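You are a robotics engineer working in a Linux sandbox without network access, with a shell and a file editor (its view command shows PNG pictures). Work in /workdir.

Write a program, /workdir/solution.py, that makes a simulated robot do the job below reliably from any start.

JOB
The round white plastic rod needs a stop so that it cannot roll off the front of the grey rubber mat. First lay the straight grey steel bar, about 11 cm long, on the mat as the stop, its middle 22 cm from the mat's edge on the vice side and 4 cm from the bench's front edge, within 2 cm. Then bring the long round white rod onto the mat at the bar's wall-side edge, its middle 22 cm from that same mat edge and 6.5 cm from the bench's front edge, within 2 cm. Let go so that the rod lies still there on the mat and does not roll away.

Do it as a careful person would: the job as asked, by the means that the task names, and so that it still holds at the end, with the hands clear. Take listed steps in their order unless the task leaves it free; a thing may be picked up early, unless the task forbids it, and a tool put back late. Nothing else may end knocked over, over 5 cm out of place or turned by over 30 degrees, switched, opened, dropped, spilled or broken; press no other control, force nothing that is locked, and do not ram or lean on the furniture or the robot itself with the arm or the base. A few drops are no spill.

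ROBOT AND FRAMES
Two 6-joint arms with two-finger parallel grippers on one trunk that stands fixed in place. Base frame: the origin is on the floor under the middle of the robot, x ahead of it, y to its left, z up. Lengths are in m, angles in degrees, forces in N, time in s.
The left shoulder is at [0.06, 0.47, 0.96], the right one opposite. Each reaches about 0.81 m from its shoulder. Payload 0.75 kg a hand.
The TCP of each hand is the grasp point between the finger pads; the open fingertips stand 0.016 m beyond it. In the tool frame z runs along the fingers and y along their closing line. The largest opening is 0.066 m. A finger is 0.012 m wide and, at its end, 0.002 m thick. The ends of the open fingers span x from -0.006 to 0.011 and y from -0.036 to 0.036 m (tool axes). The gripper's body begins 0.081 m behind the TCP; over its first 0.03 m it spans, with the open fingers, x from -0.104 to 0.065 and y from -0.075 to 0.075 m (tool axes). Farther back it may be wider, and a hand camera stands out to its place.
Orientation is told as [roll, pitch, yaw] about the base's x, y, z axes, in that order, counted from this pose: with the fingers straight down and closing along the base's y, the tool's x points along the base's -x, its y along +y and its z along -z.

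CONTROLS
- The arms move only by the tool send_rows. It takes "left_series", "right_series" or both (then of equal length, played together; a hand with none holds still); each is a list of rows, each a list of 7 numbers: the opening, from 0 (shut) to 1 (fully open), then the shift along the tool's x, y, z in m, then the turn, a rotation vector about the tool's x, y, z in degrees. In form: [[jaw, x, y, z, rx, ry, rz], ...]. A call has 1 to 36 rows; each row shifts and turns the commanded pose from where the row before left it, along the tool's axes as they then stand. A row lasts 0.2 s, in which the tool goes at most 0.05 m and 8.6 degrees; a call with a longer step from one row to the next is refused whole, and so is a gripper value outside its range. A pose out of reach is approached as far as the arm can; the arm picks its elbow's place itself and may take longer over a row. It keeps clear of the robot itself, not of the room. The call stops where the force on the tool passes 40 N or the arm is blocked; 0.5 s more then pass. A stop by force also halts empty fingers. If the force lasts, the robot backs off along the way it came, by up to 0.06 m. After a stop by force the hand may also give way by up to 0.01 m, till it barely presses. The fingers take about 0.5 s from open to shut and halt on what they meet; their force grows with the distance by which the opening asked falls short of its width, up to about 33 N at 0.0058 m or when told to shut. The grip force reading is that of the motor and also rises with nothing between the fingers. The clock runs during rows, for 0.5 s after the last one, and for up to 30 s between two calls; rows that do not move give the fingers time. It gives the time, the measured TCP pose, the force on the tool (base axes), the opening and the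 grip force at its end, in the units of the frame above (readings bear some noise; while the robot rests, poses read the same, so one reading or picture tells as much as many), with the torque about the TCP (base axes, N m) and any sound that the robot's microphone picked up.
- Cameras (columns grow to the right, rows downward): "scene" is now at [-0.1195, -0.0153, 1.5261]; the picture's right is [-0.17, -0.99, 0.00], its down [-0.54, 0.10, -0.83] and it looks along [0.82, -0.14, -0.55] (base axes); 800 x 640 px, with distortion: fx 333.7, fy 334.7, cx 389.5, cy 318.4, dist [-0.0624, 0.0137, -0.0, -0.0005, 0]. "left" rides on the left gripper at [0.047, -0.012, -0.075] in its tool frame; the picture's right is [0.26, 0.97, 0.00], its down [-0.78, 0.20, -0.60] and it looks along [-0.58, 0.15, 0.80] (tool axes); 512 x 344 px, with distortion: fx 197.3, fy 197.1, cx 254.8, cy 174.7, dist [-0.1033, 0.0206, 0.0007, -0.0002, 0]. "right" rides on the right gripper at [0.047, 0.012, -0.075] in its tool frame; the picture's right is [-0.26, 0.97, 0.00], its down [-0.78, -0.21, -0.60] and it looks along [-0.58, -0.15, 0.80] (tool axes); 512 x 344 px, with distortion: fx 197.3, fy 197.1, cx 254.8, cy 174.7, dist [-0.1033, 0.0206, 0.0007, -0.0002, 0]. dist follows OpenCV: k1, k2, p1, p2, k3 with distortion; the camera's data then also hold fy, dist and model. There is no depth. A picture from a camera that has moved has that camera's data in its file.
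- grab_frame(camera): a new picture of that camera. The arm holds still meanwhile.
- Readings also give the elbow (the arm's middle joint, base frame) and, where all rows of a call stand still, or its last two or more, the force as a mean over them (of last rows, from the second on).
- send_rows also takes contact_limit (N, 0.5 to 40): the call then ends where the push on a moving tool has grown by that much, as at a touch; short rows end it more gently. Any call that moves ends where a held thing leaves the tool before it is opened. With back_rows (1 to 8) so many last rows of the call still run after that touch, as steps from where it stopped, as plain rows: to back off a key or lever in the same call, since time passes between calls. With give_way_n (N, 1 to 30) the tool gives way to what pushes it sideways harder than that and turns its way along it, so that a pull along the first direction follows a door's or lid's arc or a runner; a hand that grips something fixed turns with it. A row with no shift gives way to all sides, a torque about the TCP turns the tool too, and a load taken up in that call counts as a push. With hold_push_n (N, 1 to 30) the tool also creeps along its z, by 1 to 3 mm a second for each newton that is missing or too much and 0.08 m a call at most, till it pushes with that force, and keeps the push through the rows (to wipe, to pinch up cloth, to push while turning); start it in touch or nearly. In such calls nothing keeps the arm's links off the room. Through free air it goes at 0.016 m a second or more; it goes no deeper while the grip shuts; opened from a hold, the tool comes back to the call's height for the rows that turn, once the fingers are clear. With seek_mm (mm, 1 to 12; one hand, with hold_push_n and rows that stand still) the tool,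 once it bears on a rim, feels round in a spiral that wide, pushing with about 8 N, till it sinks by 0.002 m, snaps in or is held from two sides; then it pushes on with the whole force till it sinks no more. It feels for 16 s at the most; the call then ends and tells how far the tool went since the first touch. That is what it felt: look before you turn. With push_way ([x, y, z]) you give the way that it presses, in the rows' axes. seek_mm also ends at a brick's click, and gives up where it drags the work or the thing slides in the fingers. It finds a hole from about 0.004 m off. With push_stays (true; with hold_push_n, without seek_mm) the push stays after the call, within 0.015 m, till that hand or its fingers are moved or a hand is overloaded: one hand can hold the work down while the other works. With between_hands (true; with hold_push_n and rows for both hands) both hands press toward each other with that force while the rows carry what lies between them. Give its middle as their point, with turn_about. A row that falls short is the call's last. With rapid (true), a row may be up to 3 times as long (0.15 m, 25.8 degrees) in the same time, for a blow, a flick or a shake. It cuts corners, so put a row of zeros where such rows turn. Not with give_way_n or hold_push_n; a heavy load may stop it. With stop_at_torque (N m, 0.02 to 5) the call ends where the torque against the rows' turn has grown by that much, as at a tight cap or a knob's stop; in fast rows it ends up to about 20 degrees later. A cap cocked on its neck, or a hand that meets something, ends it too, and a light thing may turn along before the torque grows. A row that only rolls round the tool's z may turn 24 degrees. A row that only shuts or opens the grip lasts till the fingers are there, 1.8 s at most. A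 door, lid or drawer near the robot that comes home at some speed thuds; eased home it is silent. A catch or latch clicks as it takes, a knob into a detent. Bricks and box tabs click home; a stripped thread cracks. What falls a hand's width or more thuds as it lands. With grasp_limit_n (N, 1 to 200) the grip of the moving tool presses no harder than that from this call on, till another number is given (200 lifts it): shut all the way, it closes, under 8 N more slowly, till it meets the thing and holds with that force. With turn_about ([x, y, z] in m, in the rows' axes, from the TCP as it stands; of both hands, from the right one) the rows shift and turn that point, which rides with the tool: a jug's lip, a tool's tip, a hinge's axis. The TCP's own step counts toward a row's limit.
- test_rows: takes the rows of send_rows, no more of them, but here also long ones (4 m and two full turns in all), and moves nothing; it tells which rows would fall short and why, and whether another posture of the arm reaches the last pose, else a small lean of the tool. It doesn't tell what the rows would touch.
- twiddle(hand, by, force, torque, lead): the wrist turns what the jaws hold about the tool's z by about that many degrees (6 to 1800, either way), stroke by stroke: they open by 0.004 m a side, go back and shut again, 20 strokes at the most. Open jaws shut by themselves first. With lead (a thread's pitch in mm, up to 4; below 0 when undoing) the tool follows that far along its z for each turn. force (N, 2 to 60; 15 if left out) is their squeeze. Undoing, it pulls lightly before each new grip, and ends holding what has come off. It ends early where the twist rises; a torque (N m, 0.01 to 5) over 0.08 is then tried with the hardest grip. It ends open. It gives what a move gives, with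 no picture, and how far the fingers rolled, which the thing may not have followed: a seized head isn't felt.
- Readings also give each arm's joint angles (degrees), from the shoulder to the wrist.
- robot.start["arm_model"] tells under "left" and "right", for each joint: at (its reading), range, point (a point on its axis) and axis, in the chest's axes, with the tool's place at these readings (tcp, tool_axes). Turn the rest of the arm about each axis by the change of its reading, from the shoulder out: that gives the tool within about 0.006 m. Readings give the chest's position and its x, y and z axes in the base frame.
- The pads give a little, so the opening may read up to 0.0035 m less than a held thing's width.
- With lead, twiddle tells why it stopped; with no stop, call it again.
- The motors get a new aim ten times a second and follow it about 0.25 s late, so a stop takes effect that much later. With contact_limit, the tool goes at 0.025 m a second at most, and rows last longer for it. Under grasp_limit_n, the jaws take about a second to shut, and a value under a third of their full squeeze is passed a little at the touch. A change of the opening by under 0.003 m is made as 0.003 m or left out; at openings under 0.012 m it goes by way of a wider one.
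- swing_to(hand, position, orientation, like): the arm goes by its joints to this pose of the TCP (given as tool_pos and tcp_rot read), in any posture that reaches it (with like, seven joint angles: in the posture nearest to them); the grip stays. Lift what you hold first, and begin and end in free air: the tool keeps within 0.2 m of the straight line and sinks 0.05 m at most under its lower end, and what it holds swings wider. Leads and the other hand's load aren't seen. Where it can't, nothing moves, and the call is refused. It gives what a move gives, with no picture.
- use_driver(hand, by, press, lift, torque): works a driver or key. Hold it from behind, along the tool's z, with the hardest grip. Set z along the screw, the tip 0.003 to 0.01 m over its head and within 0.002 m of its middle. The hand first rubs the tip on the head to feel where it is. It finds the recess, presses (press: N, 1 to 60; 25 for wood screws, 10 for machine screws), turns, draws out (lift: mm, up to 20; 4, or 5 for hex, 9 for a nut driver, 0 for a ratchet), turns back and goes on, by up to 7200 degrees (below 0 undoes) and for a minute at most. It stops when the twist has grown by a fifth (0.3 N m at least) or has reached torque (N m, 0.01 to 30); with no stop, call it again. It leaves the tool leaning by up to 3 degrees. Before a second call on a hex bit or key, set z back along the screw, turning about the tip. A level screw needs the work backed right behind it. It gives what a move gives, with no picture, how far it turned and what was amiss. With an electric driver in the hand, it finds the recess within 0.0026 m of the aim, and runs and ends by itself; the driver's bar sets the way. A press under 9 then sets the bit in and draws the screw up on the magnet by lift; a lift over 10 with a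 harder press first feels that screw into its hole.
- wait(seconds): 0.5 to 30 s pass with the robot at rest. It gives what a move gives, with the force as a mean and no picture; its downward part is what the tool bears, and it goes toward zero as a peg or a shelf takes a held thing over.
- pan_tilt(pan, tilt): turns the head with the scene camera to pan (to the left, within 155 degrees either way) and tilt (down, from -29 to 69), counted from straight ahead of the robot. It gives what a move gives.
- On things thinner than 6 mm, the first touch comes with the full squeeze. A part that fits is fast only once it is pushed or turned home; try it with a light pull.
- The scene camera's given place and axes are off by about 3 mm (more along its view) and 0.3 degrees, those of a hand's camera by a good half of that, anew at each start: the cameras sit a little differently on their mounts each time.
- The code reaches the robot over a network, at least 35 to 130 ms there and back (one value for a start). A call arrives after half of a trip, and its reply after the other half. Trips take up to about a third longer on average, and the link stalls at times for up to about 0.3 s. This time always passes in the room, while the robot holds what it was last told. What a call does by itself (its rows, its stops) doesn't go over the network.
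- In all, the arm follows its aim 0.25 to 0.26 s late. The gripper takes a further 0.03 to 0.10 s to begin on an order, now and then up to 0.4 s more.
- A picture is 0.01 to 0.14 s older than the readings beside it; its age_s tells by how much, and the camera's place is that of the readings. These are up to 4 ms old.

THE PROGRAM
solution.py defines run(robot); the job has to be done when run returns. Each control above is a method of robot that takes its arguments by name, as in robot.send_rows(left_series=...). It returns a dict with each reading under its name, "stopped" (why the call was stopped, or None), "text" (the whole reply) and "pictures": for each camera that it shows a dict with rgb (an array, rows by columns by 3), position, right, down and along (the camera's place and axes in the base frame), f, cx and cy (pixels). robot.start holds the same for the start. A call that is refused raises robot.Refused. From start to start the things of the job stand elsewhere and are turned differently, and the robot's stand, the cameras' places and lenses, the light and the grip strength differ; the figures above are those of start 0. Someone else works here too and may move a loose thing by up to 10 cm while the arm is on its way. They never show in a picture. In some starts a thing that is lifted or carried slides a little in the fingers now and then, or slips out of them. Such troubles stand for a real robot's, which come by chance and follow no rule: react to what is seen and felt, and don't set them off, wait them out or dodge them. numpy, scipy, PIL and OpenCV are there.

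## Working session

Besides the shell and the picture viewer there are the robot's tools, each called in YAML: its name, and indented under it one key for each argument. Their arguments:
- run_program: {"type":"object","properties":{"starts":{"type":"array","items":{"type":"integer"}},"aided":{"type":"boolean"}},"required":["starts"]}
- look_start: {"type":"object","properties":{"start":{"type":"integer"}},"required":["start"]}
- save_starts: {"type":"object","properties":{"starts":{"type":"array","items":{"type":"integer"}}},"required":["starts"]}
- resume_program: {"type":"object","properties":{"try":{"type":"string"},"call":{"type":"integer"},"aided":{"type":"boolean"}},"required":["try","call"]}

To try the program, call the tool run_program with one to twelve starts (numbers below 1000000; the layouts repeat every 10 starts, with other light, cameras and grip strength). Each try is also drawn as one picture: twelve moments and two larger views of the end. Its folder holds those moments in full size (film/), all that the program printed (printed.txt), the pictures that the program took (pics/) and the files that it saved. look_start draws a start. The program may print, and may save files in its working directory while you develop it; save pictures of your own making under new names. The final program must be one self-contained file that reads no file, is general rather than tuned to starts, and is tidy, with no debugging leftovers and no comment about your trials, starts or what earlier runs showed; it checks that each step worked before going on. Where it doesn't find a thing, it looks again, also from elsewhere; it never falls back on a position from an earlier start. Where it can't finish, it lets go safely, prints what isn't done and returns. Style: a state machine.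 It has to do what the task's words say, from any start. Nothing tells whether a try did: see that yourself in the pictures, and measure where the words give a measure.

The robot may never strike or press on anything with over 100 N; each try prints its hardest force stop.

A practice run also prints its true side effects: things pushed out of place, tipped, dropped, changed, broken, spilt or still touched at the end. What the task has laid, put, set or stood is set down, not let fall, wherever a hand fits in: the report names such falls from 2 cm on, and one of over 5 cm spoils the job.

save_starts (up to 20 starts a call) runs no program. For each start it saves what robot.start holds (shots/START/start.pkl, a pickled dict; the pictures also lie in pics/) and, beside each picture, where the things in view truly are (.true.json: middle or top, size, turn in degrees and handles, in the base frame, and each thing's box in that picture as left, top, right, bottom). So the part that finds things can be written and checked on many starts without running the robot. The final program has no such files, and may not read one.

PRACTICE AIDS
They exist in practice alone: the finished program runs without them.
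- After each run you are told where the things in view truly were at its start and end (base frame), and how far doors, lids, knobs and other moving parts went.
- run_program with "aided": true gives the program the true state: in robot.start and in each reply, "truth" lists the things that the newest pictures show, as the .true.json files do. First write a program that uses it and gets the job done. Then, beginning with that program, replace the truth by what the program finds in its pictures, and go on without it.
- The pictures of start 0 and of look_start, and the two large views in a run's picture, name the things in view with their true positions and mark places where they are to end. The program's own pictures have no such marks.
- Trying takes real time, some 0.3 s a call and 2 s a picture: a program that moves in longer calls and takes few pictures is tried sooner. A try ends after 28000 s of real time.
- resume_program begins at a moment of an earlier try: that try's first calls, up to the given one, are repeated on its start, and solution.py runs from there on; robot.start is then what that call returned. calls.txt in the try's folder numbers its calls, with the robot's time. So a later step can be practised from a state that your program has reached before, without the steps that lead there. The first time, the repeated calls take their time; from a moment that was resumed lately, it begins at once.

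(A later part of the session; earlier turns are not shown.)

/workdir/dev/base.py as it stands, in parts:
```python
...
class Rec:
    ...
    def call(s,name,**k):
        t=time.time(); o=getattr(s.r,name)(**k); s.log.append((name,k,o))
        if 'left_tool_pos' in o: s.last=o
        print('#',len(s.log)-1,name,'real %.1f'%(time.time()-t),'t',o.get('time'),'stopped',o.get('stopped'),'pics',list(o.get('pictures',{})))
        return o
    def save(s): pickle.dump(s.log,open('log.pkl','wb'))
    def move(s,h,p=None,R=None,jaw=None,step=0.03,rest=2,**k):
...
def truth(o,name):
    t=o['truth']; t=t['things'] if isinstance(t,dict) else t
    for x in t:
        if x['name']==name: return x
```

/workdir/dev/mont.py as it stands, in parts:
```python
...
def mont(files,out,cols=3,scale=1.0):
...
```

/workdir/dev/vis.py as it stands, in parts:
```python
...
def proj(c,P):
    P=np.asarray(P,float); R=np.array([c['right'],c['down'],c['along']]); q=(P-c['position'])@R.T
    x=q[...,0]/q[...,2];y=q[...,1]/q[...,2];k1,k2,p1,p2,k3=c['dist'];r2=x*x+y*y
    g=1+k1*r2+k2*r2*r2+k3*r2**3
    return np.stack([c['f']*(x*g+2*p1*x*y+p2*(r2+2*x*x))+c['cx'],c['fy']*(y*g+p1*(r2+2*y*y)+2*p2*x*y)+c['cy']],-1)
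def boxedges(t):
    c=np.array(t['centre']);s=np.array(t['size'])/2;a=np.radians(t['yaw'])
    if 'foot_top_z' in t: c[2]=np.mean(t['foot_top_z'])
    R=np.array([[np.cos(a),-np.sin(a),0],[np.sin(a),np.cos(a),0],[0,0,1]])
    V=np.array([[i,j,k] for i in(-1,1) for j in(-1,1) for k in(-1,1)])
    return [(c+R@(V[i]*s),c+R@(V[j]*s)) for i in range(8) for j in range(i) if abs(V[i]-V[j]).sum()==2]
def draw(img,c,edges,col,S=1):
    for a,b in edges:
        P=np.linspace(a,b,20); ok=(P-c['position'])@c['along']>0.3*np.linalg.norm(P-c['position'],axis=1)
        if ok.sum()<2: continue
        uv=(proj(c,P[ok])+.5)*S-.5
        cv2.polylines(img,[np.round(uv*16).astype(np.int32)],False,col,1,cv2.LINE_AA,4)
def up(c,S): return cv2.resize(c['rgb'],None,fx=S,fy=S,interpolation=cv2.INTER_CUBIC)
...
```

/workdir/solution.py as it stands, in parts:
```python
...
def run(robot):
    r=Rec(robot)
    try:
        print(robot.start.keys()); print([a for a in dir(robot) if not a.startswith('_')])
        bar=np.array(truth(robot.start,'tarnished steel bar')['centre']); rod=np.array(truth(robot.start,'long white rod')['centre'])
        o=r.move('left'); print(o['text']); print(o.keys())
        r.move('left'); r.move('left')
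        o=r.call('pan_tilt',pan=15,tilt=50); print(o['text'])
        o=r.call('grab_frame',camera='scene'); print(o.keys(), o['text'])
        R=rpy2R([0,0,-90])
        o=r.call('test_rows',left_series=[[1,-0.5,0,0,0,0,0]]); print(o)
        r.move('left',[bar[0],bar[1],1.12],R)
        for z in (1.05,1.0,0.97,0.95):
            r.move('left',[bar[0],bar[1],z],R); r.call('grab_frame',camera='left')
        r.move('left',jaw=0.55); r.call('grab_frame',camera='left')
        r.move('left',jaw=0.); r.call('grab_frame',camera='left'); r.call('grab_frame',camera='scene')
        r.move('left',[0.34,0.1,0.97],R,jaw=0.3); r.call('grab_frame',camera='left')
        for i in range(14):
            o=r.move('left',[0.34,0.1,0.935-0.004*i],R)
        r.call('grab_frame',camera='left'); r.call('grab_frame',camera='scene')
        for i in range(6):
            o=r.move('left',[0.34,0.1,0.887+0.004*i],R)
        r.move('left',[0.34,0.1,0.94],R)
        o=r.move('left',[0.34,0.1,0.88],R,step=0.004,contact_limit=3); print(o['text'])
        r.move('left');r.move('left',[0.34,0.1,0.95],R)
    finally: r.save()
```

View /workdir/pics/m.png

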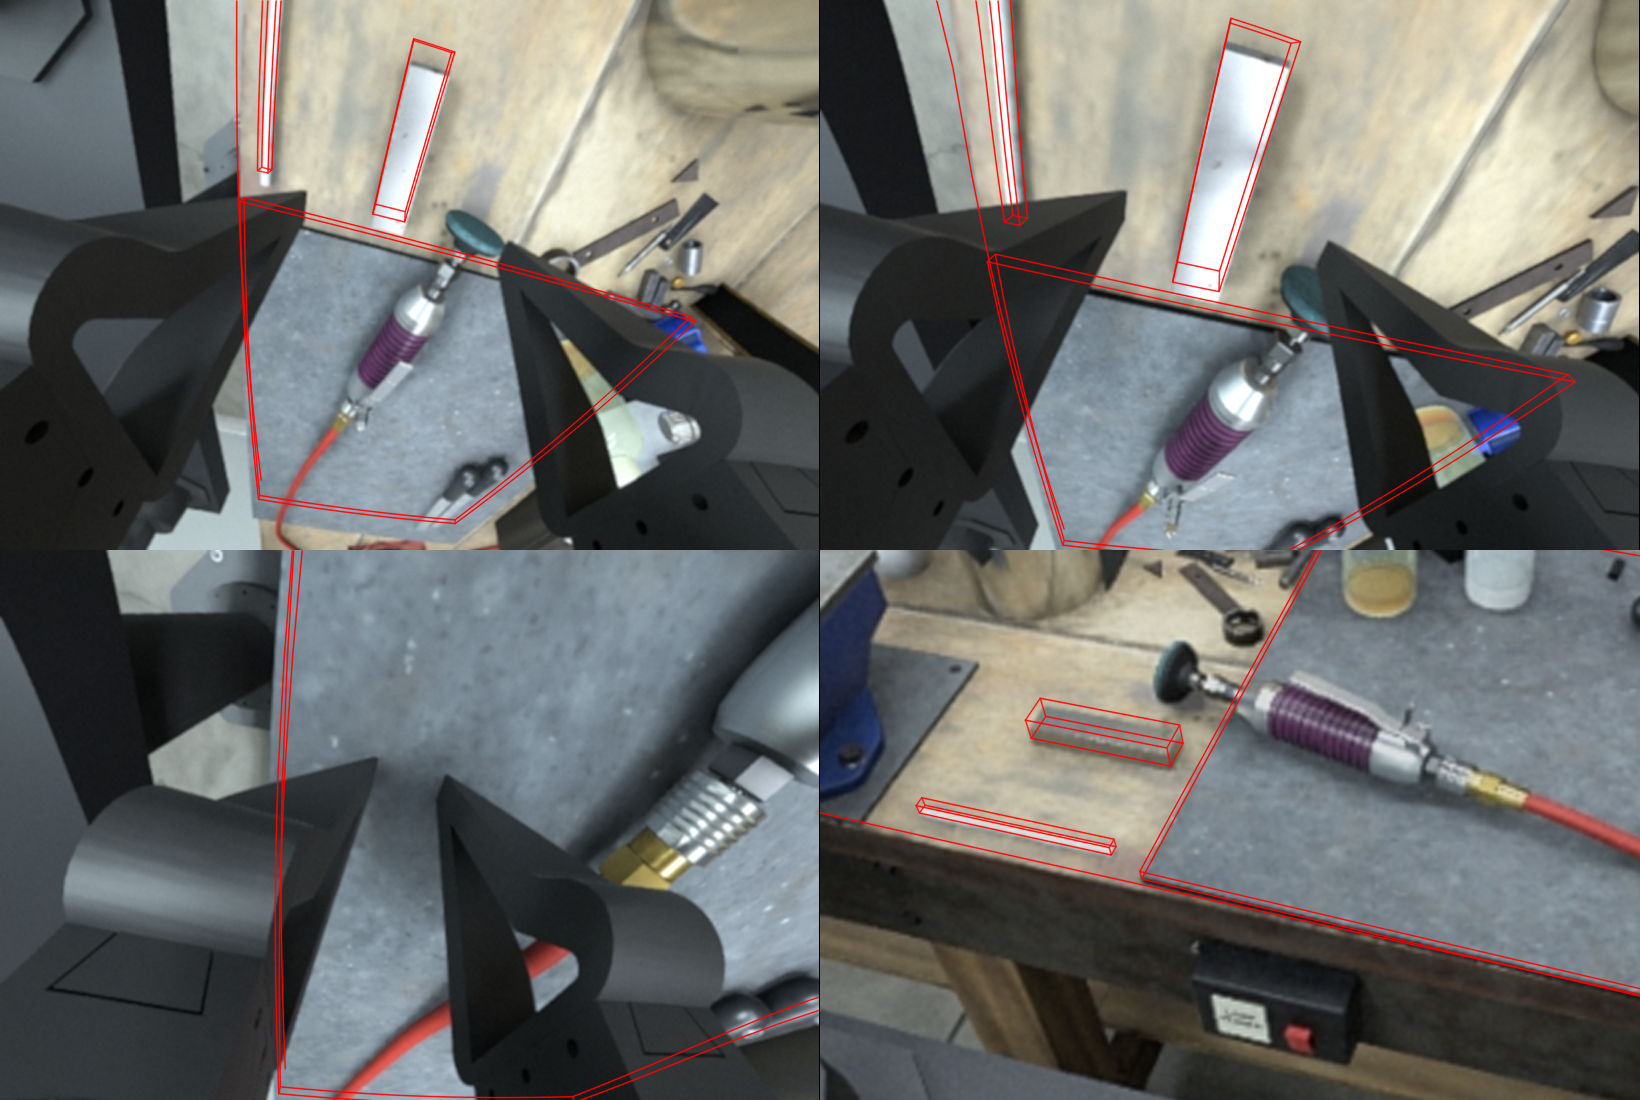

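```bash
cd /workdir; cat > /tmp/a.py <<'EOF'
import sys; sys.path.insert(0,'dev')
from vis import *; from mont import mont
COR={0:(.35,-.03),1:(.3,.32),2:(.35,.27),3:(.3,.32),4:(.4,.12),5:(.35,.27),6:(.4,.02),7:(.25,.32),8:(.4,.02),9:(.4,-.08)}
def bx(c,u0,u1,v0,v1,z0,z1): return boxedges(dict(centre=[c[0]+(u0+u1)/2,c[1]+(v0+v1)/2,(z0+z1)/2],size=[u1-u0,v1-v0,z1-z0],yaw=0))
ims=[]
for s,cam in ((6,'scene'),(9,'scene'),(1,'scene'),(7,'scene'),(6,'left'),(9,'left')):
    c=pickle.load(open(f'shots/{s}/start.pkl','rb'))['pictures'][cam]; k=COR[s%10]
    S=3 if cam=='scene' else 1.1; im=up(c,S)
    draw(im,c,bx(k,-.075,.02,.25,.385,.9,1.025),(255,0,0),S)
    draw(im,c,bx(k,.02,.18,.27,.365,.88,1.01),(0,255,0),S)
    draw(im,c,bx(k,0,.19,.215,.42,.88,.8801),(255,255,0),S)
    if cam=='scene':
        u,v=(proj(c,[k[0]+.05,k[1]+.30,.95])*S).astype(int); im=im[max(0,v-260):v+240,max(0,u-270):u+270].copy()
    ims.append(im)
mont(ims,'pics/m.png',3)
# lamp head: triangulate its top and rim between starts
def ray(c,uv):
    K=np.array([[c['f'],0,c['cx']],[0,c['fy'],c['cy']],[0,0,1]]); n=cv2.undistortPoints(np.array([[uv]],float),K,c['dist'])[0,0]
    d=n[0]*c['right']+n[1]*c['down']+c['along']; return d/np.linalg.norm(d)
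for name,obs in (('top',((0,(143,47)),(4,(47,13)))),('rimR',((0,(202,132)),(4,(120,105)))),('rimL',((0,(132,137)),(4,(39,110))))):
    A=np.zeros((3,3));b=np.zeros(3)
    for s,uv in obs:
        c=pickle.load(open(f'shots/{s}/start.pkl','rb'))['pictures']['scene'];d=ray(c,uv);p=c['position']-np.array([*COR[s],0]);M=np.eye(3)-np.outer(d,d);A+=M;b+=M@p
    print(name,np.linalg.solve(A,b))
EOF
python3 /tmp/a.py
```

```text
top [0.32849268 0.32090574 1.61922764]
rimR [0.36767821 0.26863628 1.47821106]
rimL [0.30342139 0.37948029 1.47916475]
```

View /workdir/pics/m.png

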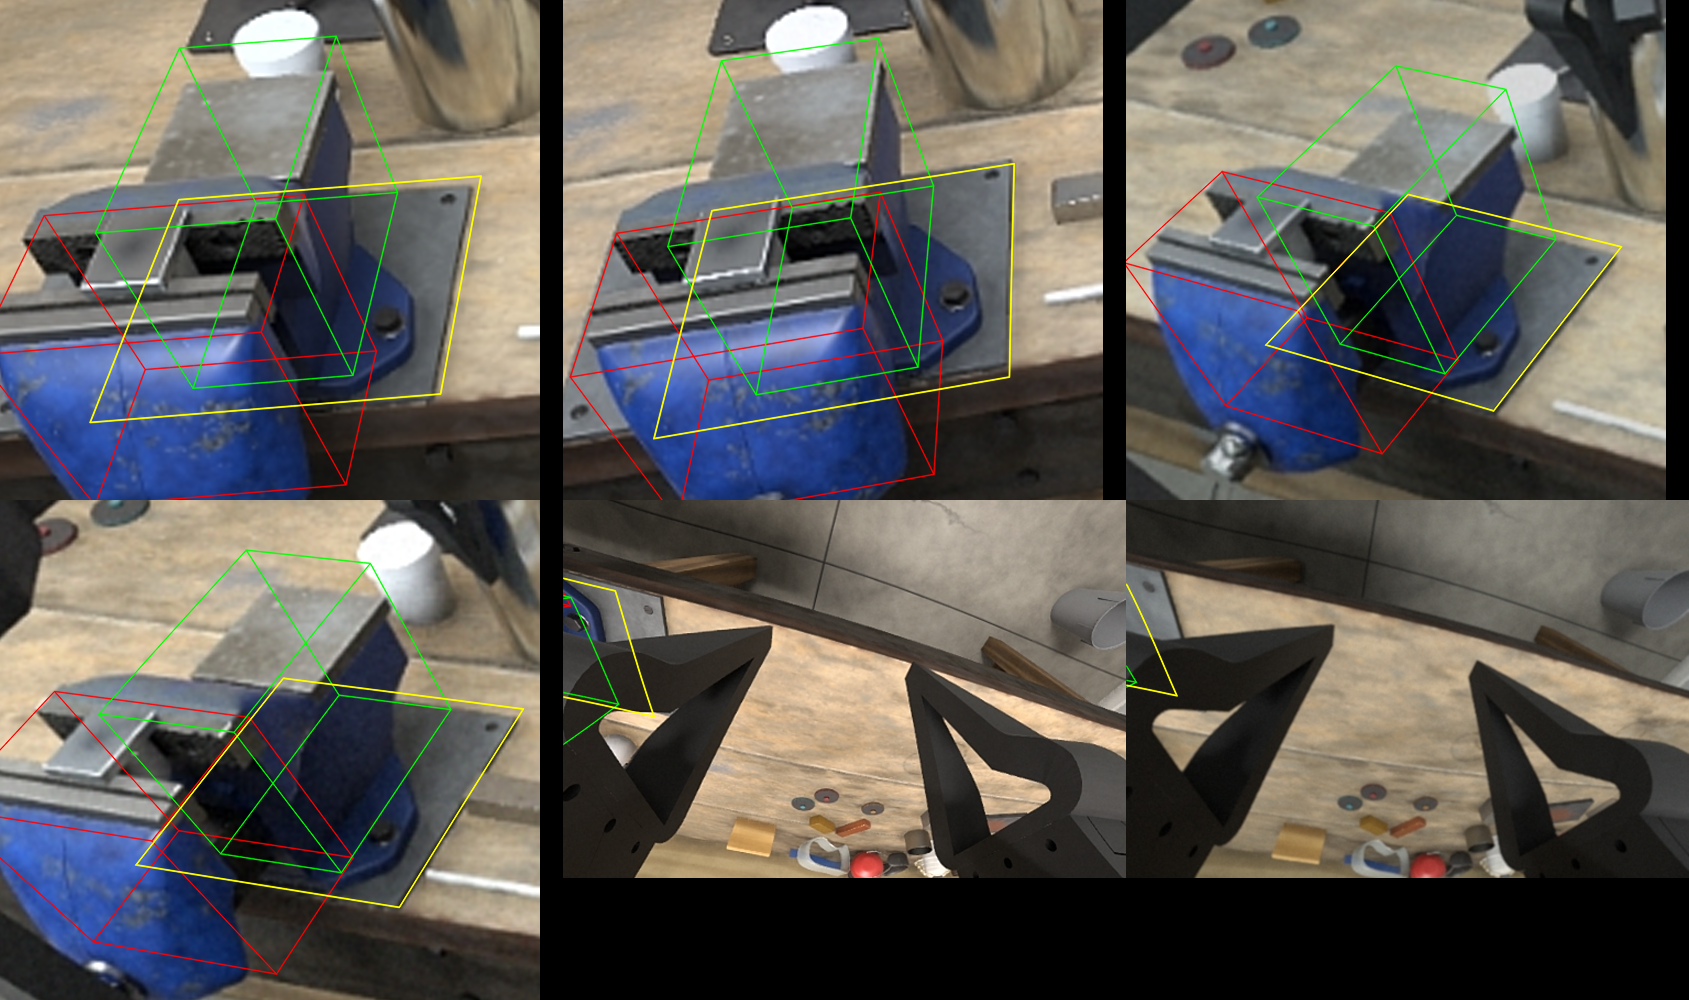

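```bash
cd /workdir; cat > dev/kin.py <<'EOF'
class Kin:
    def __init__(s,start,h):
        m=start['arm_model'][h]; keep=[i for i,a in enumerate(m['axis']) if np.linalg.norm(a)>.5]; s.keep=keep
        C=np.array(start['chest axes']).T; o=np.array(start['chest position'])
        s.at=np.radians(np.array(m['at'])[keep]); s.pt=np.array(m['point'])[keep]@C.T+o
        ax=np.array(m['axis'])[keep]@C.T; s.ax=ax/np.linalg.norm(ax,axis=1)[:,None]
        s.p=C@np.array(m['tcp'])+o; s.R=Rot.from_matrix(C@np.array(m['tool_axes']).T).as_matrix()
    def fk(s,q):
        A=np.eye(3);t=np.zeros(3);pts=[];axs=[]
        for a,p,d in zip(s.ax,s.pt,q-s.at):
            pts.append(A@p+t);axs.append(A@a);M=cv2.Rodrigues(a*d)[0];t=t+A@(p-M@p);A=A@M
        p=A@s.p+t;axs=np.array(axs);pts=np.array(pts)
        return p,A@s.R,np.vstack([np.cross(axs,p-pts).T,axs.T]),pts
    def ik(s,p,R,q):
        q=q.copy()
        for _ in range(40):
            a,B,J,_p=s.fk(q);e=np.r_[p-a,cv2.Rodrigues(R@B.T)[0].ravel()]
            if np.abs(e).max()<1e-6:break
            d=np.linalg.solve(J.T@J+1e-6*np.eye(6),J.T@e);q+=d*min(1,.3/np.abs(d).max())
        return q
    def q(s,o,h): return np.radians(np.array(o[h+'_joint angles'])[s.keep])
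def gripR(a,lean,tilt=0):
    a=np.array([a[0],a[1],0.]);z=np.array([0,0,-1.]);y=np.cross(z,a)
    R=np.column_stack([a,y,z]); 
    return R@Rot.from_euler('XY',[tilt,-lean],degrees=True).as_matrix()
SH={'left':np.array([.06,.47,.96]),'right':np.array([.06,-.47,.96])}
def span(h,p,R): return np.linalg.norm(p-.2*R[:,2]-SH[h])
def pull(h,p,R,lim=.585):
    p=np.array(p,float);w=p-.2*R[:,2]-SH[h];r=np.hypot(*w[:2]);m=np.sqrt(lim**2-w[2]**2)
    if r>m:p[:2]-=w[:2]*(1-m/r)
    return p
def best(h,p,a):
    b=None
    for l in range(0,36,2):
        for t in range(-12,13,2):
            R=gripR(a,l,t);d=span(h,p,R)
            if d>.592:continue
            c=(l/20)**2+(t/7)**2+(max(0,d-.56)/.02)**2
            if b is None or c<b[0]:b=(c,l,t,d)
    return b
COR={0:(.35,-.03),1:(.3,.32),2:(.35,.27),3:(.3,.32),4:(.4,.12),5:(.35,.27),6:(.4,.02),7:(.25,.32),8:(.4,.02),9:(.4,-.08)}
EOF
cat dev/base.py dev/kin.py > solution.py; cat >> solution.py <<'EOF'
def run(robot):
    r=Rec(robot)
    try:
        A={'left':[0,1],'right':[0,-1]}
        def park(h):
            p,R=r.cmd[h]; r.move(h,pull(h,[p[0],p[1],max(p[2],1.10)],R,.595),jaw=1)
            r.move(h,[.28,SH[h][1],1.14],gripR(A[h],0))
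        park('left');park('right')
        r.call('pan_tilt',pan=0,tilt=50); o=r.call('grab_frame',camera='scene')
        bar=np.array(truth(o,'tarnished steel bar')['centre']); rod=np.array(truth(o,'long white rod')['centre']); g=truth(o,'air die grinder')['centre']
        cx,cy=g[0]-.152,g[1]+.113
        r.call('pan_tilt',pan=float(np.degrees(np.arctan2(cy,cx+.25))),tilt=48); o=r.call('grab_frame',camera='scene')
        for h in('left','right'):
            first=True
            for n,p in(('bar',bar),('rod',rod),('relay',np.array([cx+.06,0,0])),('goal',np.array([cx+.05,cy-.22,0]))):
                if n=='relay' and not cy<.15: continue
                p=np.array([p[0],p[1],.9]); b=best(h,p,A[h]); print('PLAN',h,n,b)
                if b is None or b[0]>6: continue
                R=gripR(A[h],b[1],b[2])
                if first: r.move(h,pull(h,[p[0],p[1],1.11],R),R); first=False
                r.move(h,pull(h,p+[0,.03*A[h][1],.085],R),R,jaw=1); r.call('grab_frame',camera=h)
                r.move(h,pull(h,p+[0,0,.05],R,.595),R); r.call('grab_frame',camera=h)
                r.move(h,pull(h,p+[0,0,.035],R,.595),R,jaw=.7); r.call('grab_frame',camera=h)
                r.move(h,pull(h,p+[0,0,.08],R,.595),R)
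            if not first:
                p,R=r.cmd[h]; r.move(h,pull(h,[p[0],p[1],1.11],R)); park(h)
        r.call('grab_frame',camera='scene')
    finally: r.save()
EOF
python3 - <<'EOF'
exec(open('dev/base.py').read()+open('dev/kin.py').read())
import json
for s in range(10):
    T={t['name']:t for c in('scene','left') for t in json.load(open(f'shots/{s}/pics/000_{c}.true.json'))['things']}
    cx,cy=COR[s]
    for h,a in(('left',[0,1]),('right',[0,-1])):
        print(s,h,[(n,(lambda b:b and (round(b[0],1),b[1],b[2],round(float(b[3]),3)))(best(h,np.array([p[0],p[1],.9]),a))) for n,p in(('bar',T['tarnished steel bar']['centre']),('rod',T['long white rod']['centre']),('rel',[cx+.06,0]),('gb',[cx+.04,cy-.22]),('gr',[cx+.065,cy-.22]))].__repr__().replace('np.float64',''))
print(gripR([0,1],20,5).round(2))
EOF
```

```text
0 left [('bar', ((0.1), 4, 0, 0.564)), ('rod', (0.0, 0, 0, 0.506)), ('rel', ((0.5), 12, -2, 0.565)), ('gb', None), ('gr', None)]
0 right [('bar', ((4.8), 34, 6, 0.582)), ('rod', ((2.8), 32, 2, 0.569)), ('rel', ((0.5), 12, 2, 0.565)), ('gb', (0.0, 0, 0, 0.421)), ('gr', (0.0, 0, 0, 0.44))]
1 left [('bar', (0.0, 0, 0, 0.396)), ('rod', (0.0, 0, 0, 0.302)), ('rel', ((0.1), 4, 0, 0.563)), ('gb', (0.0, 0, 0, 0.485)), ('gr', (0.0, 0, 0, 0.5))]
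1 right [('bar', None), ('rod', None), ('rel', ((0.1), 4, 0, 0.563)), ('gb', ((1.9), 26, 2, 0.567)), ('gr', ((2.5), 30, 2, 0.568))]
2 left [('bar', (0.0, 0, 0, 0.44)), ('rod', (0.0, 0, 0, 0.361)), ('rel', ((0.5), 12, -2, 0.565)), ('gb', (0.0, 0, 0, 0.552)), ('gr', ((0.0), 2, 0, 0.562))]
2 right [('bar', None), ('rod', None), ('rel', ((0.5), 12, 2, 0.565)), ('gb', ((1.3), 20, 2, 0.57)), ('gr', ((1.9), 26, 2, 0.568))]
3 left [('bar', (0.0, 0, 0, 0.377)), ('rod', (0.0, 0, 0, 0.302)), ('rel', ((0.1), 4, 0, 0.563)), ('gb', (0.0, 0, 0, 0.485)), ('gr', (0.0, 0, 0, 0.5))]
3 right [('bar', None), ('rod', None), ('rel', ((0.1), 4, 0, 0.563)), ('gb', ((1.9), 26, 2, 0.567)), ('gr', ((2.5), 30, 2, 0.568))]
4 left [('bar', (0.0, 0, 0, 0.539)), ('rod', (0.0, 0, 0, 0.464)), ('rel', ((1.6), 22, -2, 0.572)), ('gb', ((6.5), 34, -8, 0.59)), ('gr', None)]
4 right [('bar', None), ('rod', None), ('rel', ((1.6), 22, 2, 0.572)), ('gb', (0.0, 0, 0, 0.549)), ('gr', ((0.0), 2, 0, 0.562))]
5 left [('bar', (0.0, 0, 0, 0.451)), ('rod', (0.0, 0, 0, 0.345)), ('rel', ((0.5), 12, -2, 0.565)), ('gb', (0.0, 0, 0, 0.552)), ('gr', ((0.0), 2, 0, 0.562))]
5 right [('bar', None), ('rod', None), ('rel', ((0.5), 12, 2, 0.565)), ('gb', ((1.3), 20, 2, 0.57)), ('gr', ((1.9), 26, 2, 0.568))]
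6 left [('bar', ((0.7), 14, -2, 0.568)), ('rod', (0.0, 0, 0, 0.543)), ('rel', ((1.6), 22, -2, 0.572)), ('gb', None), ('gr', None)]
6 right [('bar', None), ('rod', None), ('rel', ((1.6), 22, 2, 0.572)), ('gb', (0.0, 0, 0, 0.487)), ('gr', (0.0, 0, 0, 0.506))]
7 left [('bar', (0.0, 0, 0, 0.323)), ('rod', (0.0, 0, 0, 0.262)), ('rel', (0.0, 0, 0, 0.55)), ('gb', (0.0, 0, 0, 0.458)), ('gr', (0.0, 0, 0, 0.471))]
7 right [('bar', None), ('rod', None), ('rel', (0.0, 0, 0, 0.55)), ('gb', ((1.1), 20, 0, 0.566)), ('gr', ((1.4), 22, 2, 0.568))]
8 left [('bar', (0.0, 0, 0, 0.522)), ('rod', (0.0, 0, 0, 0.529)), ('rel', ((1.6), 22, -2, 0.572)), ('gb', None), ('gr', None)]
8 right [('bar', None), ('rod', ((5.7), 34, 6, 0.589)), ('rel', ((1.6), 22, 2, 0.572)), ('gb', (0.0, 0, 0, 0.487)), ('gr', (0.0, 0, 0, 0.506))]
9 left [('bar', ((2.7), 28, -4, 0.573)), ('rod', ((0.5), 12, -2, 0.563)), ('rel', ((1.6), 22, -2, 0.572)), ('gb', None), ('gr', None)]
9 right [('bar', None), ('rod', ((2.5), 28, 2, 0.573)), ('rel', ((1.6), 22, 2, 0.572)), ('gb', (0.0, 0, 0, 0.439)), ('gr', (0.0, 0, 0, 0.461))]
[[-0.03  1.   -0.08]
 [ 0.94  0.   -0.34]
 [-0.34 -0.09 -0.94]]
```

run_program:
  starts: [0,1,2,3,4,5,6,7,8,9]
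  aided: true

```text
start 0: the program crashed; ended at 11 s after 6 calls; force stops 0; side effects: none; picture: runs/003_start0/film.png
truly, at the start (base frame, m): tarnished steel bar middle [0.451, 0.075, 0.889], turned -90.0 degrees; rubber bench mat top [0.425, -0.31, 0.888], turned -90.0 degrees; long white rod middle [0.376, 0.1, 0.884], turned -90.0 degrees; throttle safety catch middle [0.493, -0.187, 0.948], turned to -0.0 degrees (shut 0.0, open 65.0); aluminium workpiece middle [0.33, 0.285, 1.023], turned -90.0 degrees; throttle lever middle [0.501, -0.149, 0.942], turned to -0.0 degrees (shut 0.0, open 10.0); coupler locking sleeve middle [0.484, -0.226, 0.908], slid to -0.0 (shut 0.0, open 0.005); air hose coupler middle [0.48, -0.247, 0.908], turned -12.0 degrees; vice jaw middle [0.318, 0.288, 0.955], slid to -0.0004 (shut -0.036, open 0.07); air die grinder middle [0.502, -0.143, 0.912], turned -12.0 degrees; vice handle middle [0.224, 0.288, 0.933], turned to -39.4 degrees (shut 0.0, open 360.0); fine buffing disc middle [0.535, 0.007, 0.909], turned -12.0 degrees; grinder spindle middle [0.531, -0.014, 0.909], turned to 0.0 degrees (shut 0.0, open 360.0); lamp power switch middle [0.329, -0.15, 0.767], turned to 14.0 degrees (shut -14.0, open 14.0); vice tommy bar middle [0.221, 0.33, 0.882], slid to -0.0 (shut 0.0, open 0.132); rag can lid middle [0.65, 0.19, 1.064], turned -90.0 degrees
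truly, at the end (base frame, m): tarnished steel bar middle [0.451, 0.075, 0.889], turned -90.0 degrees; rubber bench mat top [0.425, -0.31, 0.888], turned -90.0 degrees; long white rod middle [0.376, 0.1, 0.884], turned -90.0 degrees; aluminium workpiece middle [0.33, 0.285, 1.023], turned -90.0 degrees; vice jaw middle [0.318, 0.288, 0.955], slid to -0.0004 (shut -0.036, open 0.07); vice handle middle [0.224, 0.288, 0.933], turned to -39.4 degrees (shut 0.0, open 360.0); vice tommy bar middle [0.221, 0.33, 0.882], slid to -0.0 (shut 0.0, open 0.132); air hose coupler middle [0.48, -0.247, 0.908], turned -12.0 degrees; coupler locking sleeve middle [0.484, -0.226, 0.908], slid to -0.0 (shut 0.0, open 0.005); rubber bench mat middle [0.581, -0.394, 0.884], turned -91.0 degrees; throttle safety catch middle [0.493, -0.187, 0.948], turned to -0.0 degrees (shut 0.0, open 65.0); chalk jar lid middle [0.643, 0.321, 0.933], turned -90.0 degrees; throttle lever middle [0.501, -0.149, 0.942], turned to -0.0 degrees (shut 0.0, open 10.0)
truly, parts that move: throttle safety catch turns from 0 (shut) to 65 (open) degrees: -0 at the start, -0 to -0 on the way, -0 at the end; throttle lever turns from 0 (shut) to 10 (open) degrees: -0 at the start, -0 to -0 on the way, -0 at the end; coupler locking sleeve slides from 0 (shut) to 5 (open) mm: -0 at the start, -0 to -0 on the way, -0 at the end; vice jaw slides from -36 (shut) to 70 (open) mm: -0.4 at the start, -0.4 to -0.4 on the way, -0.4 at the end; vice handle turns from 0 (shut) to 360 (open) degrees: -39.4 at the start, -39.4 to -39.4 on the way, -39.4 at the end; grinder spindle turns from 0 (shut) to 360 (open) degrees: 0 at the start, 0 to 0 on the way, 0 at the end; lamp power switch turns from -14 (shut) to 14 (open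) degrees: 14 at the start, 14 to 14 on the way, 14 at the end; vice tommy bar slides from 0 (shut) to 132 (open) mm: -0 at the start, -0 to -0 on the way, -0 at the end
# 1 send_rows real 0.6 t 1.2 stopped None pics []
   cmd [0.2855 0.0537 1.1   ] [0.7 0.3 0. ] got [0.2853, 0.0552, 1.1046] [0.3, -0.1, 0.0] d [-0.2  1.5  4.6] F [-11.5, 21.6, -16.3] w 0.066 0.2 q [61.6, 27.8, 0.0, 41.4, -0.2, 111.0, 61.5]
# 2 send_rows real 1.6 t 5.1 stopped None pics []
   cmd [0.28 0.47 1.14] [  0.   0. -90.] got [0.2813, 0.4725, 1.1377] [-0.4, -1.0, -90.0] d [ 1.3  2.5 -2.3] F [9.7, -0.5, 8.6] w 0.066 0.1 q [-1.5, -23.8, 0.0, 98.6, 1.0, 105.6, -91.2]
# 3 send_rows real 1.0 t 6.3 stopped None pics []
   cmd [ 0.2984 -0.19    1.1   ] [-0.4  0.5  0.1] got [0.2975, -0.1912, 1.0989] [-0.3, 0.5, 0.0] d [-0.9 -1.2 -1.1] F [-8.4, -10.5, -10.7] w 0.066 0.1 q [49.5, 2.2, 0.0, 79.9, 0.2, 98.5, 49.4]
# 4 send_rows real 1.4 t 9.9 stopped None pics []
   cmd [ 0.28 -0.47  1.14] [ 0.  0. 90.] got [0.2826, -0.4714, 1.1375] [0.5, -0.5, 90.1] d [ 2.6 -1.4 -2.5] F [11.3, 1.1, 5.6] w 0.066 0.0 q [-0.8, -23.5, 0.0, 98.4, 0.5, 105.7, -90.8]
# 5 pan_tilt real 0.5 t 11.3 stopped None pics []
# 6 grab_frame real 1.9 t None stopped None pics ['scene']
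Traceback (most recent call last):
  File "solution.py", line 84, in run
    bar=np.array(truth(o,'tarnished steel bar')['centre']); rod=np.array(truth(o,'long white rod')['centre']); g=truth(o,'air die grinder')['centre']
                                                                                                                 ~~~~~~~~~~~~~~~~~~~~~~~~~~^^^^^^^^^^
TypeError: 'NoneType' object is not subscriptable

start 1: the program ran to its end; ended at 59 s after 45 calls; force stops 0; side effects: none; picture: runs/003_start1/film.png
truly, at the start (base frame, m): tarnished steel bar middle [0.423, 0.394, 0.889], turned -90.0 degrees; rubber bench mat top [0.375, 0.04, 0.888], turned -90.0 degrees; long white rod middle [0.323, 0.42, 0.884], turned -90.0 degrees; air hose middle [0.586, -0.411, 0.905]; red shop rag middle [0.617, -0.525, 0.891], its own corners [[0.518, -0.524, 0.882], [0.564, -0.55, 0.881], [0.716, -0.607, 0.883], [0.674, -0.412, 0.881]], 52% lying open; throttle lever middle [0.451, 0.201, 0.942], turned to -0.0 degrees (shut 0.0, open 10.0); throttle safety catch middle [0.443, 0.163, 0.948], turned to -0.0 degrees (shut 0.0, open 65.0); air die grinder middle [0.452, 0.207, 0.912], turned -12.0 degrees; grinder spindle middle [0.481, 0.336, 0.909], turned to 0.0 degrees (shut 0.0, open 360.0); fine buffing disc middle [0.485, 0.357, 0.909], turned -12.0 degrees; coupler locking sleeve middle [0.434, 0.124, 0.908], slid to -0.0 (shut 0.0, open 0.005); aluminium workpiece middle [0.28, 0.635, 1.023], turned -90.0 degrees; air hose coupler middle [0.43, 0.103, 0.908], turned -12.0 degrees; oil bottle nozzle cap middle [0.643, 0.238, 1.03], turned -90.0 degrees; vice jaw middle [0.268, 0.638, 0.955], slid to -0.0004 (shut -0.036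, open 0.07); rag can lid middle [0.599, 0.54, 1.064], turned -90.0 degrees
truly, at the end (base frame, m): tarnished steel bar middle [0.361, 0.443, 0.889], turned -88.0 degrees; rubber bench mat top [0.375, 0.04, 0.888], turned -90.0 degrees; long white rod middle [0.323, 0.42, 0.884], turned -90.0 degrees; aluminium workpiece middle [0.28, 0.635, 1.023], turned -90.0 degrees; vice jaw middle [0.268, 0.638, 0.955], slid to -0.0004 (shut -0.036, open 0.07); vice handle middle [0.174, 0.638, 0.933], turned to -39.4 degrees (shut 0.0, open 360.0); fine buffing disc middle [0.485, 0.357, 0.909], turned -12.0 degrees; grinder spindle middle [0.481, 0.336, 0.909], turned to 0.0 degrees (shut 0.0, open 360.0); rag can lid middle [0.599, 0.54, 1.064], turned -90.0 degrees; vice tommy bar middle [0.171, 0.68, 0.882], slid to -0.0 (shut 0.0, open 0.132); stainless rag can middle [0.599, 0.54, 0.971], turned -90.0 degrees; throttle lever middle [0.451, 0.201, 0.942], turned to -0.0 degrees (shut 0.0, open 10.0); air die grinder middle [0.452, 0.207, 0.912], turned -12.0 degrees; air hose middle [0.586, -0.411, 0.905]; throttle safety catch middle [0.443, 0.163, 0.948], turned to -0.0 degrees (shut 0.0, open 65.0); steel bushing middle [0.575, 0.338, 0.888], turned -90.0 degrees
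truly, parts that move: throttle lever turns from 0 (shut) to 10 (open) degrees: -0 at the start, -0 to -0 on the way, -0 at the end; throttle safety catch turns from 0 (shut) to 65 (open) degrees: -0 at the start, -0 to -0 on the way, -0 at the end; grinder spindle turns from 0 (shut) to 360 (open) degrees: 0 at the start, 0 to 0 on the way, 0 at the end; coupler locking sleeve slides from 0 (shut) to 5 (open) mm: -0 at the start, -0 to -0 on the way, -0 at the end; vice jaw slides from -36 (shut) to 70 (open) mm: -0.4 at the start, -0.4 to -0.4 on the way, -0.4 at the end; vice handle turns from 0 (shut) to 360 (open) degrees: -39.4 at the start, -39.4 to -39.4 on the way, -39.4 at the end; vice tommy bar slides from 0 (shut) to 132 (open) mm: -0 at the start, -0 to -0 on the way, -0 at the end; lamp power switch turns from -14 (shut) to 14 (open) degrees: 14 at the start, 14 to 14 on the way, 14 at the end
 0.47 1.14] [  0.   0. -90.] got [0.2832, 0.4695, 1.1382] [-0.4, -0.3, -89.9] d [ 3.2 -0.5 -1.8] F [9.4, -1.2, 5.9] w 0.066 0.2 q [-0.1, -23.5, 0.0, 98.2, 0.3, 105.6, -90.0]
PLAN right bar None
PLAN right rod None
PLAN right goal (np.float64(2.1440105298806147), 28, 2, np.float64(0.566399308613261))
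# 34 send_rows real 1.9 t 45.3 stopped None pics []
   cmd [0.3147 0.0408 1.11  ] [ -2.3 -28.   91.1] got [0.3147, 0.0408, 1.1053] [-2.8, -26.8, 91.2] d [-0.  -0.  -4.7] F [-4.3, -11.3, -3.5] w 0.066 0.1 q [59.6, 30.4, 0.0, 41.2, 11.3, 83.9, -29.8]
# 35 send_rows real 0.7 t 47.2 stopped None pics []
   cmd [0.35  0.07  0.985] [ -2.3 -28.   91.1] got [0.3497, 0.0669, 0.9849] [-3.1, -27.4, 91.4] d [-0.3 -3.1 -0.1] F [1.4, 4.3, 6.6] w 0.066 0.0 q [57.7, 36.5, 0.0, 54.1, 13.3, 65.0, -36.0]
# 36 grab_frame real 1.1 t None stopped None pics ['right']
# 37 send_rows real 0.5 t 48.6 stopped None pics []
   cmd [0.35 0.1  0.95] [ -2.3 -28.   91.1] got [0.3526, 0.0942, 0.9428] [-2.6, -26.7, 91.2] d [ 2.6 -5.8 -7.2] F [-13.6, -23.9, -2.8] w 0.066 0.1 q [59.0, 44.9, 0.0, 47.0, 12.8, 64.4, -34.7]
# 38 grab_frame real 0.6 t None stopped None pics ['right']
# 39 send_rows real 0.4 t 49.8 stopped None pics []
   cmd [0.35  0.1   0.935] [ -2.3 -28.   91.1] got [0.3531, 0.0965, 0.9334] [-2.8, -27.4, 91.2] d [ 3.1 -3.5 -1.6] F [3.4, 4.8, 6.5] w 0.0459 0.0 q [59.0, 45.0, 0.0, 48.7, 13.3, 61.9, -35.3]
# 40 grab_frame real 0.4 t None stopped None pics ['right']
# 41 send_rows real 0.5 t 51.2 stopped None pics []
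   cmd [0.35 0.1  0.98] [ -2.3 -28.   91.1] got [0.3532, 0.0971, 0.9766] [-2.7, -27.1, 91.2] d [ 3.2 -2.9 -3.4] F [-15.9, -27.6, -7.9] w 0.0459 0.1 q [59.1, 45.7, 0.0, 39.0, 12.3, 70.9, -33.0]
# 42 send_rows real 0.7 t 53.2 stopped None pics []
   cmd [0.3147 0.0408 1.11  ] [ -2.3 -28.   91.1] got [0.3177, 0.0453, 1.0825] [-1.3, -25.1, 90.7] d [  3.    4.5 -27.5] F [4.2, 6.3, -4.1] w 0.0459 0.0 q [59.4, 32.5, 0.0, 41.6, 11.6, 83.6, -30.0]
# 43 send_rows real 0.8 t 54.5 stopped None pics []
   cmd [0.3147 0.0408 1.11  ] [ -2.3 -28.   91.1] got [0.3179, 0.0447, 1.0834] [-1.5, -25.0, 90.7] d [  3.2   3.9 -26.6] F [0.7, 0.4, -8.3] w 0.066 0.1 q [59.5, 32.5, 0.0, 41.4, 11.4, 83.8, -30.0]
# 44 send_rows real 1.5 t 59.1 stopped None pics []
   cmd [ 0.28 -0.47  1.14] [ 0.  0. 90.] got [0.2848, -0.4702, 1.1384] [0.4, -0.1, 89.8] d [ 4.8 -0.2 -1.6] F [11.1, 2.0, 5.0] w 0.066 0.1 q [-0.1, -23.2, 0.0, 97.9, 0.1, 105.7, -90.0]
# 45 grab_frame real 1.2 t None stopped None pics ['scene']

start 2: the program ran to its end; ended at 61 s after 45 calls; force stops 0; side effects: none; picture: runs/003_start2/film.png
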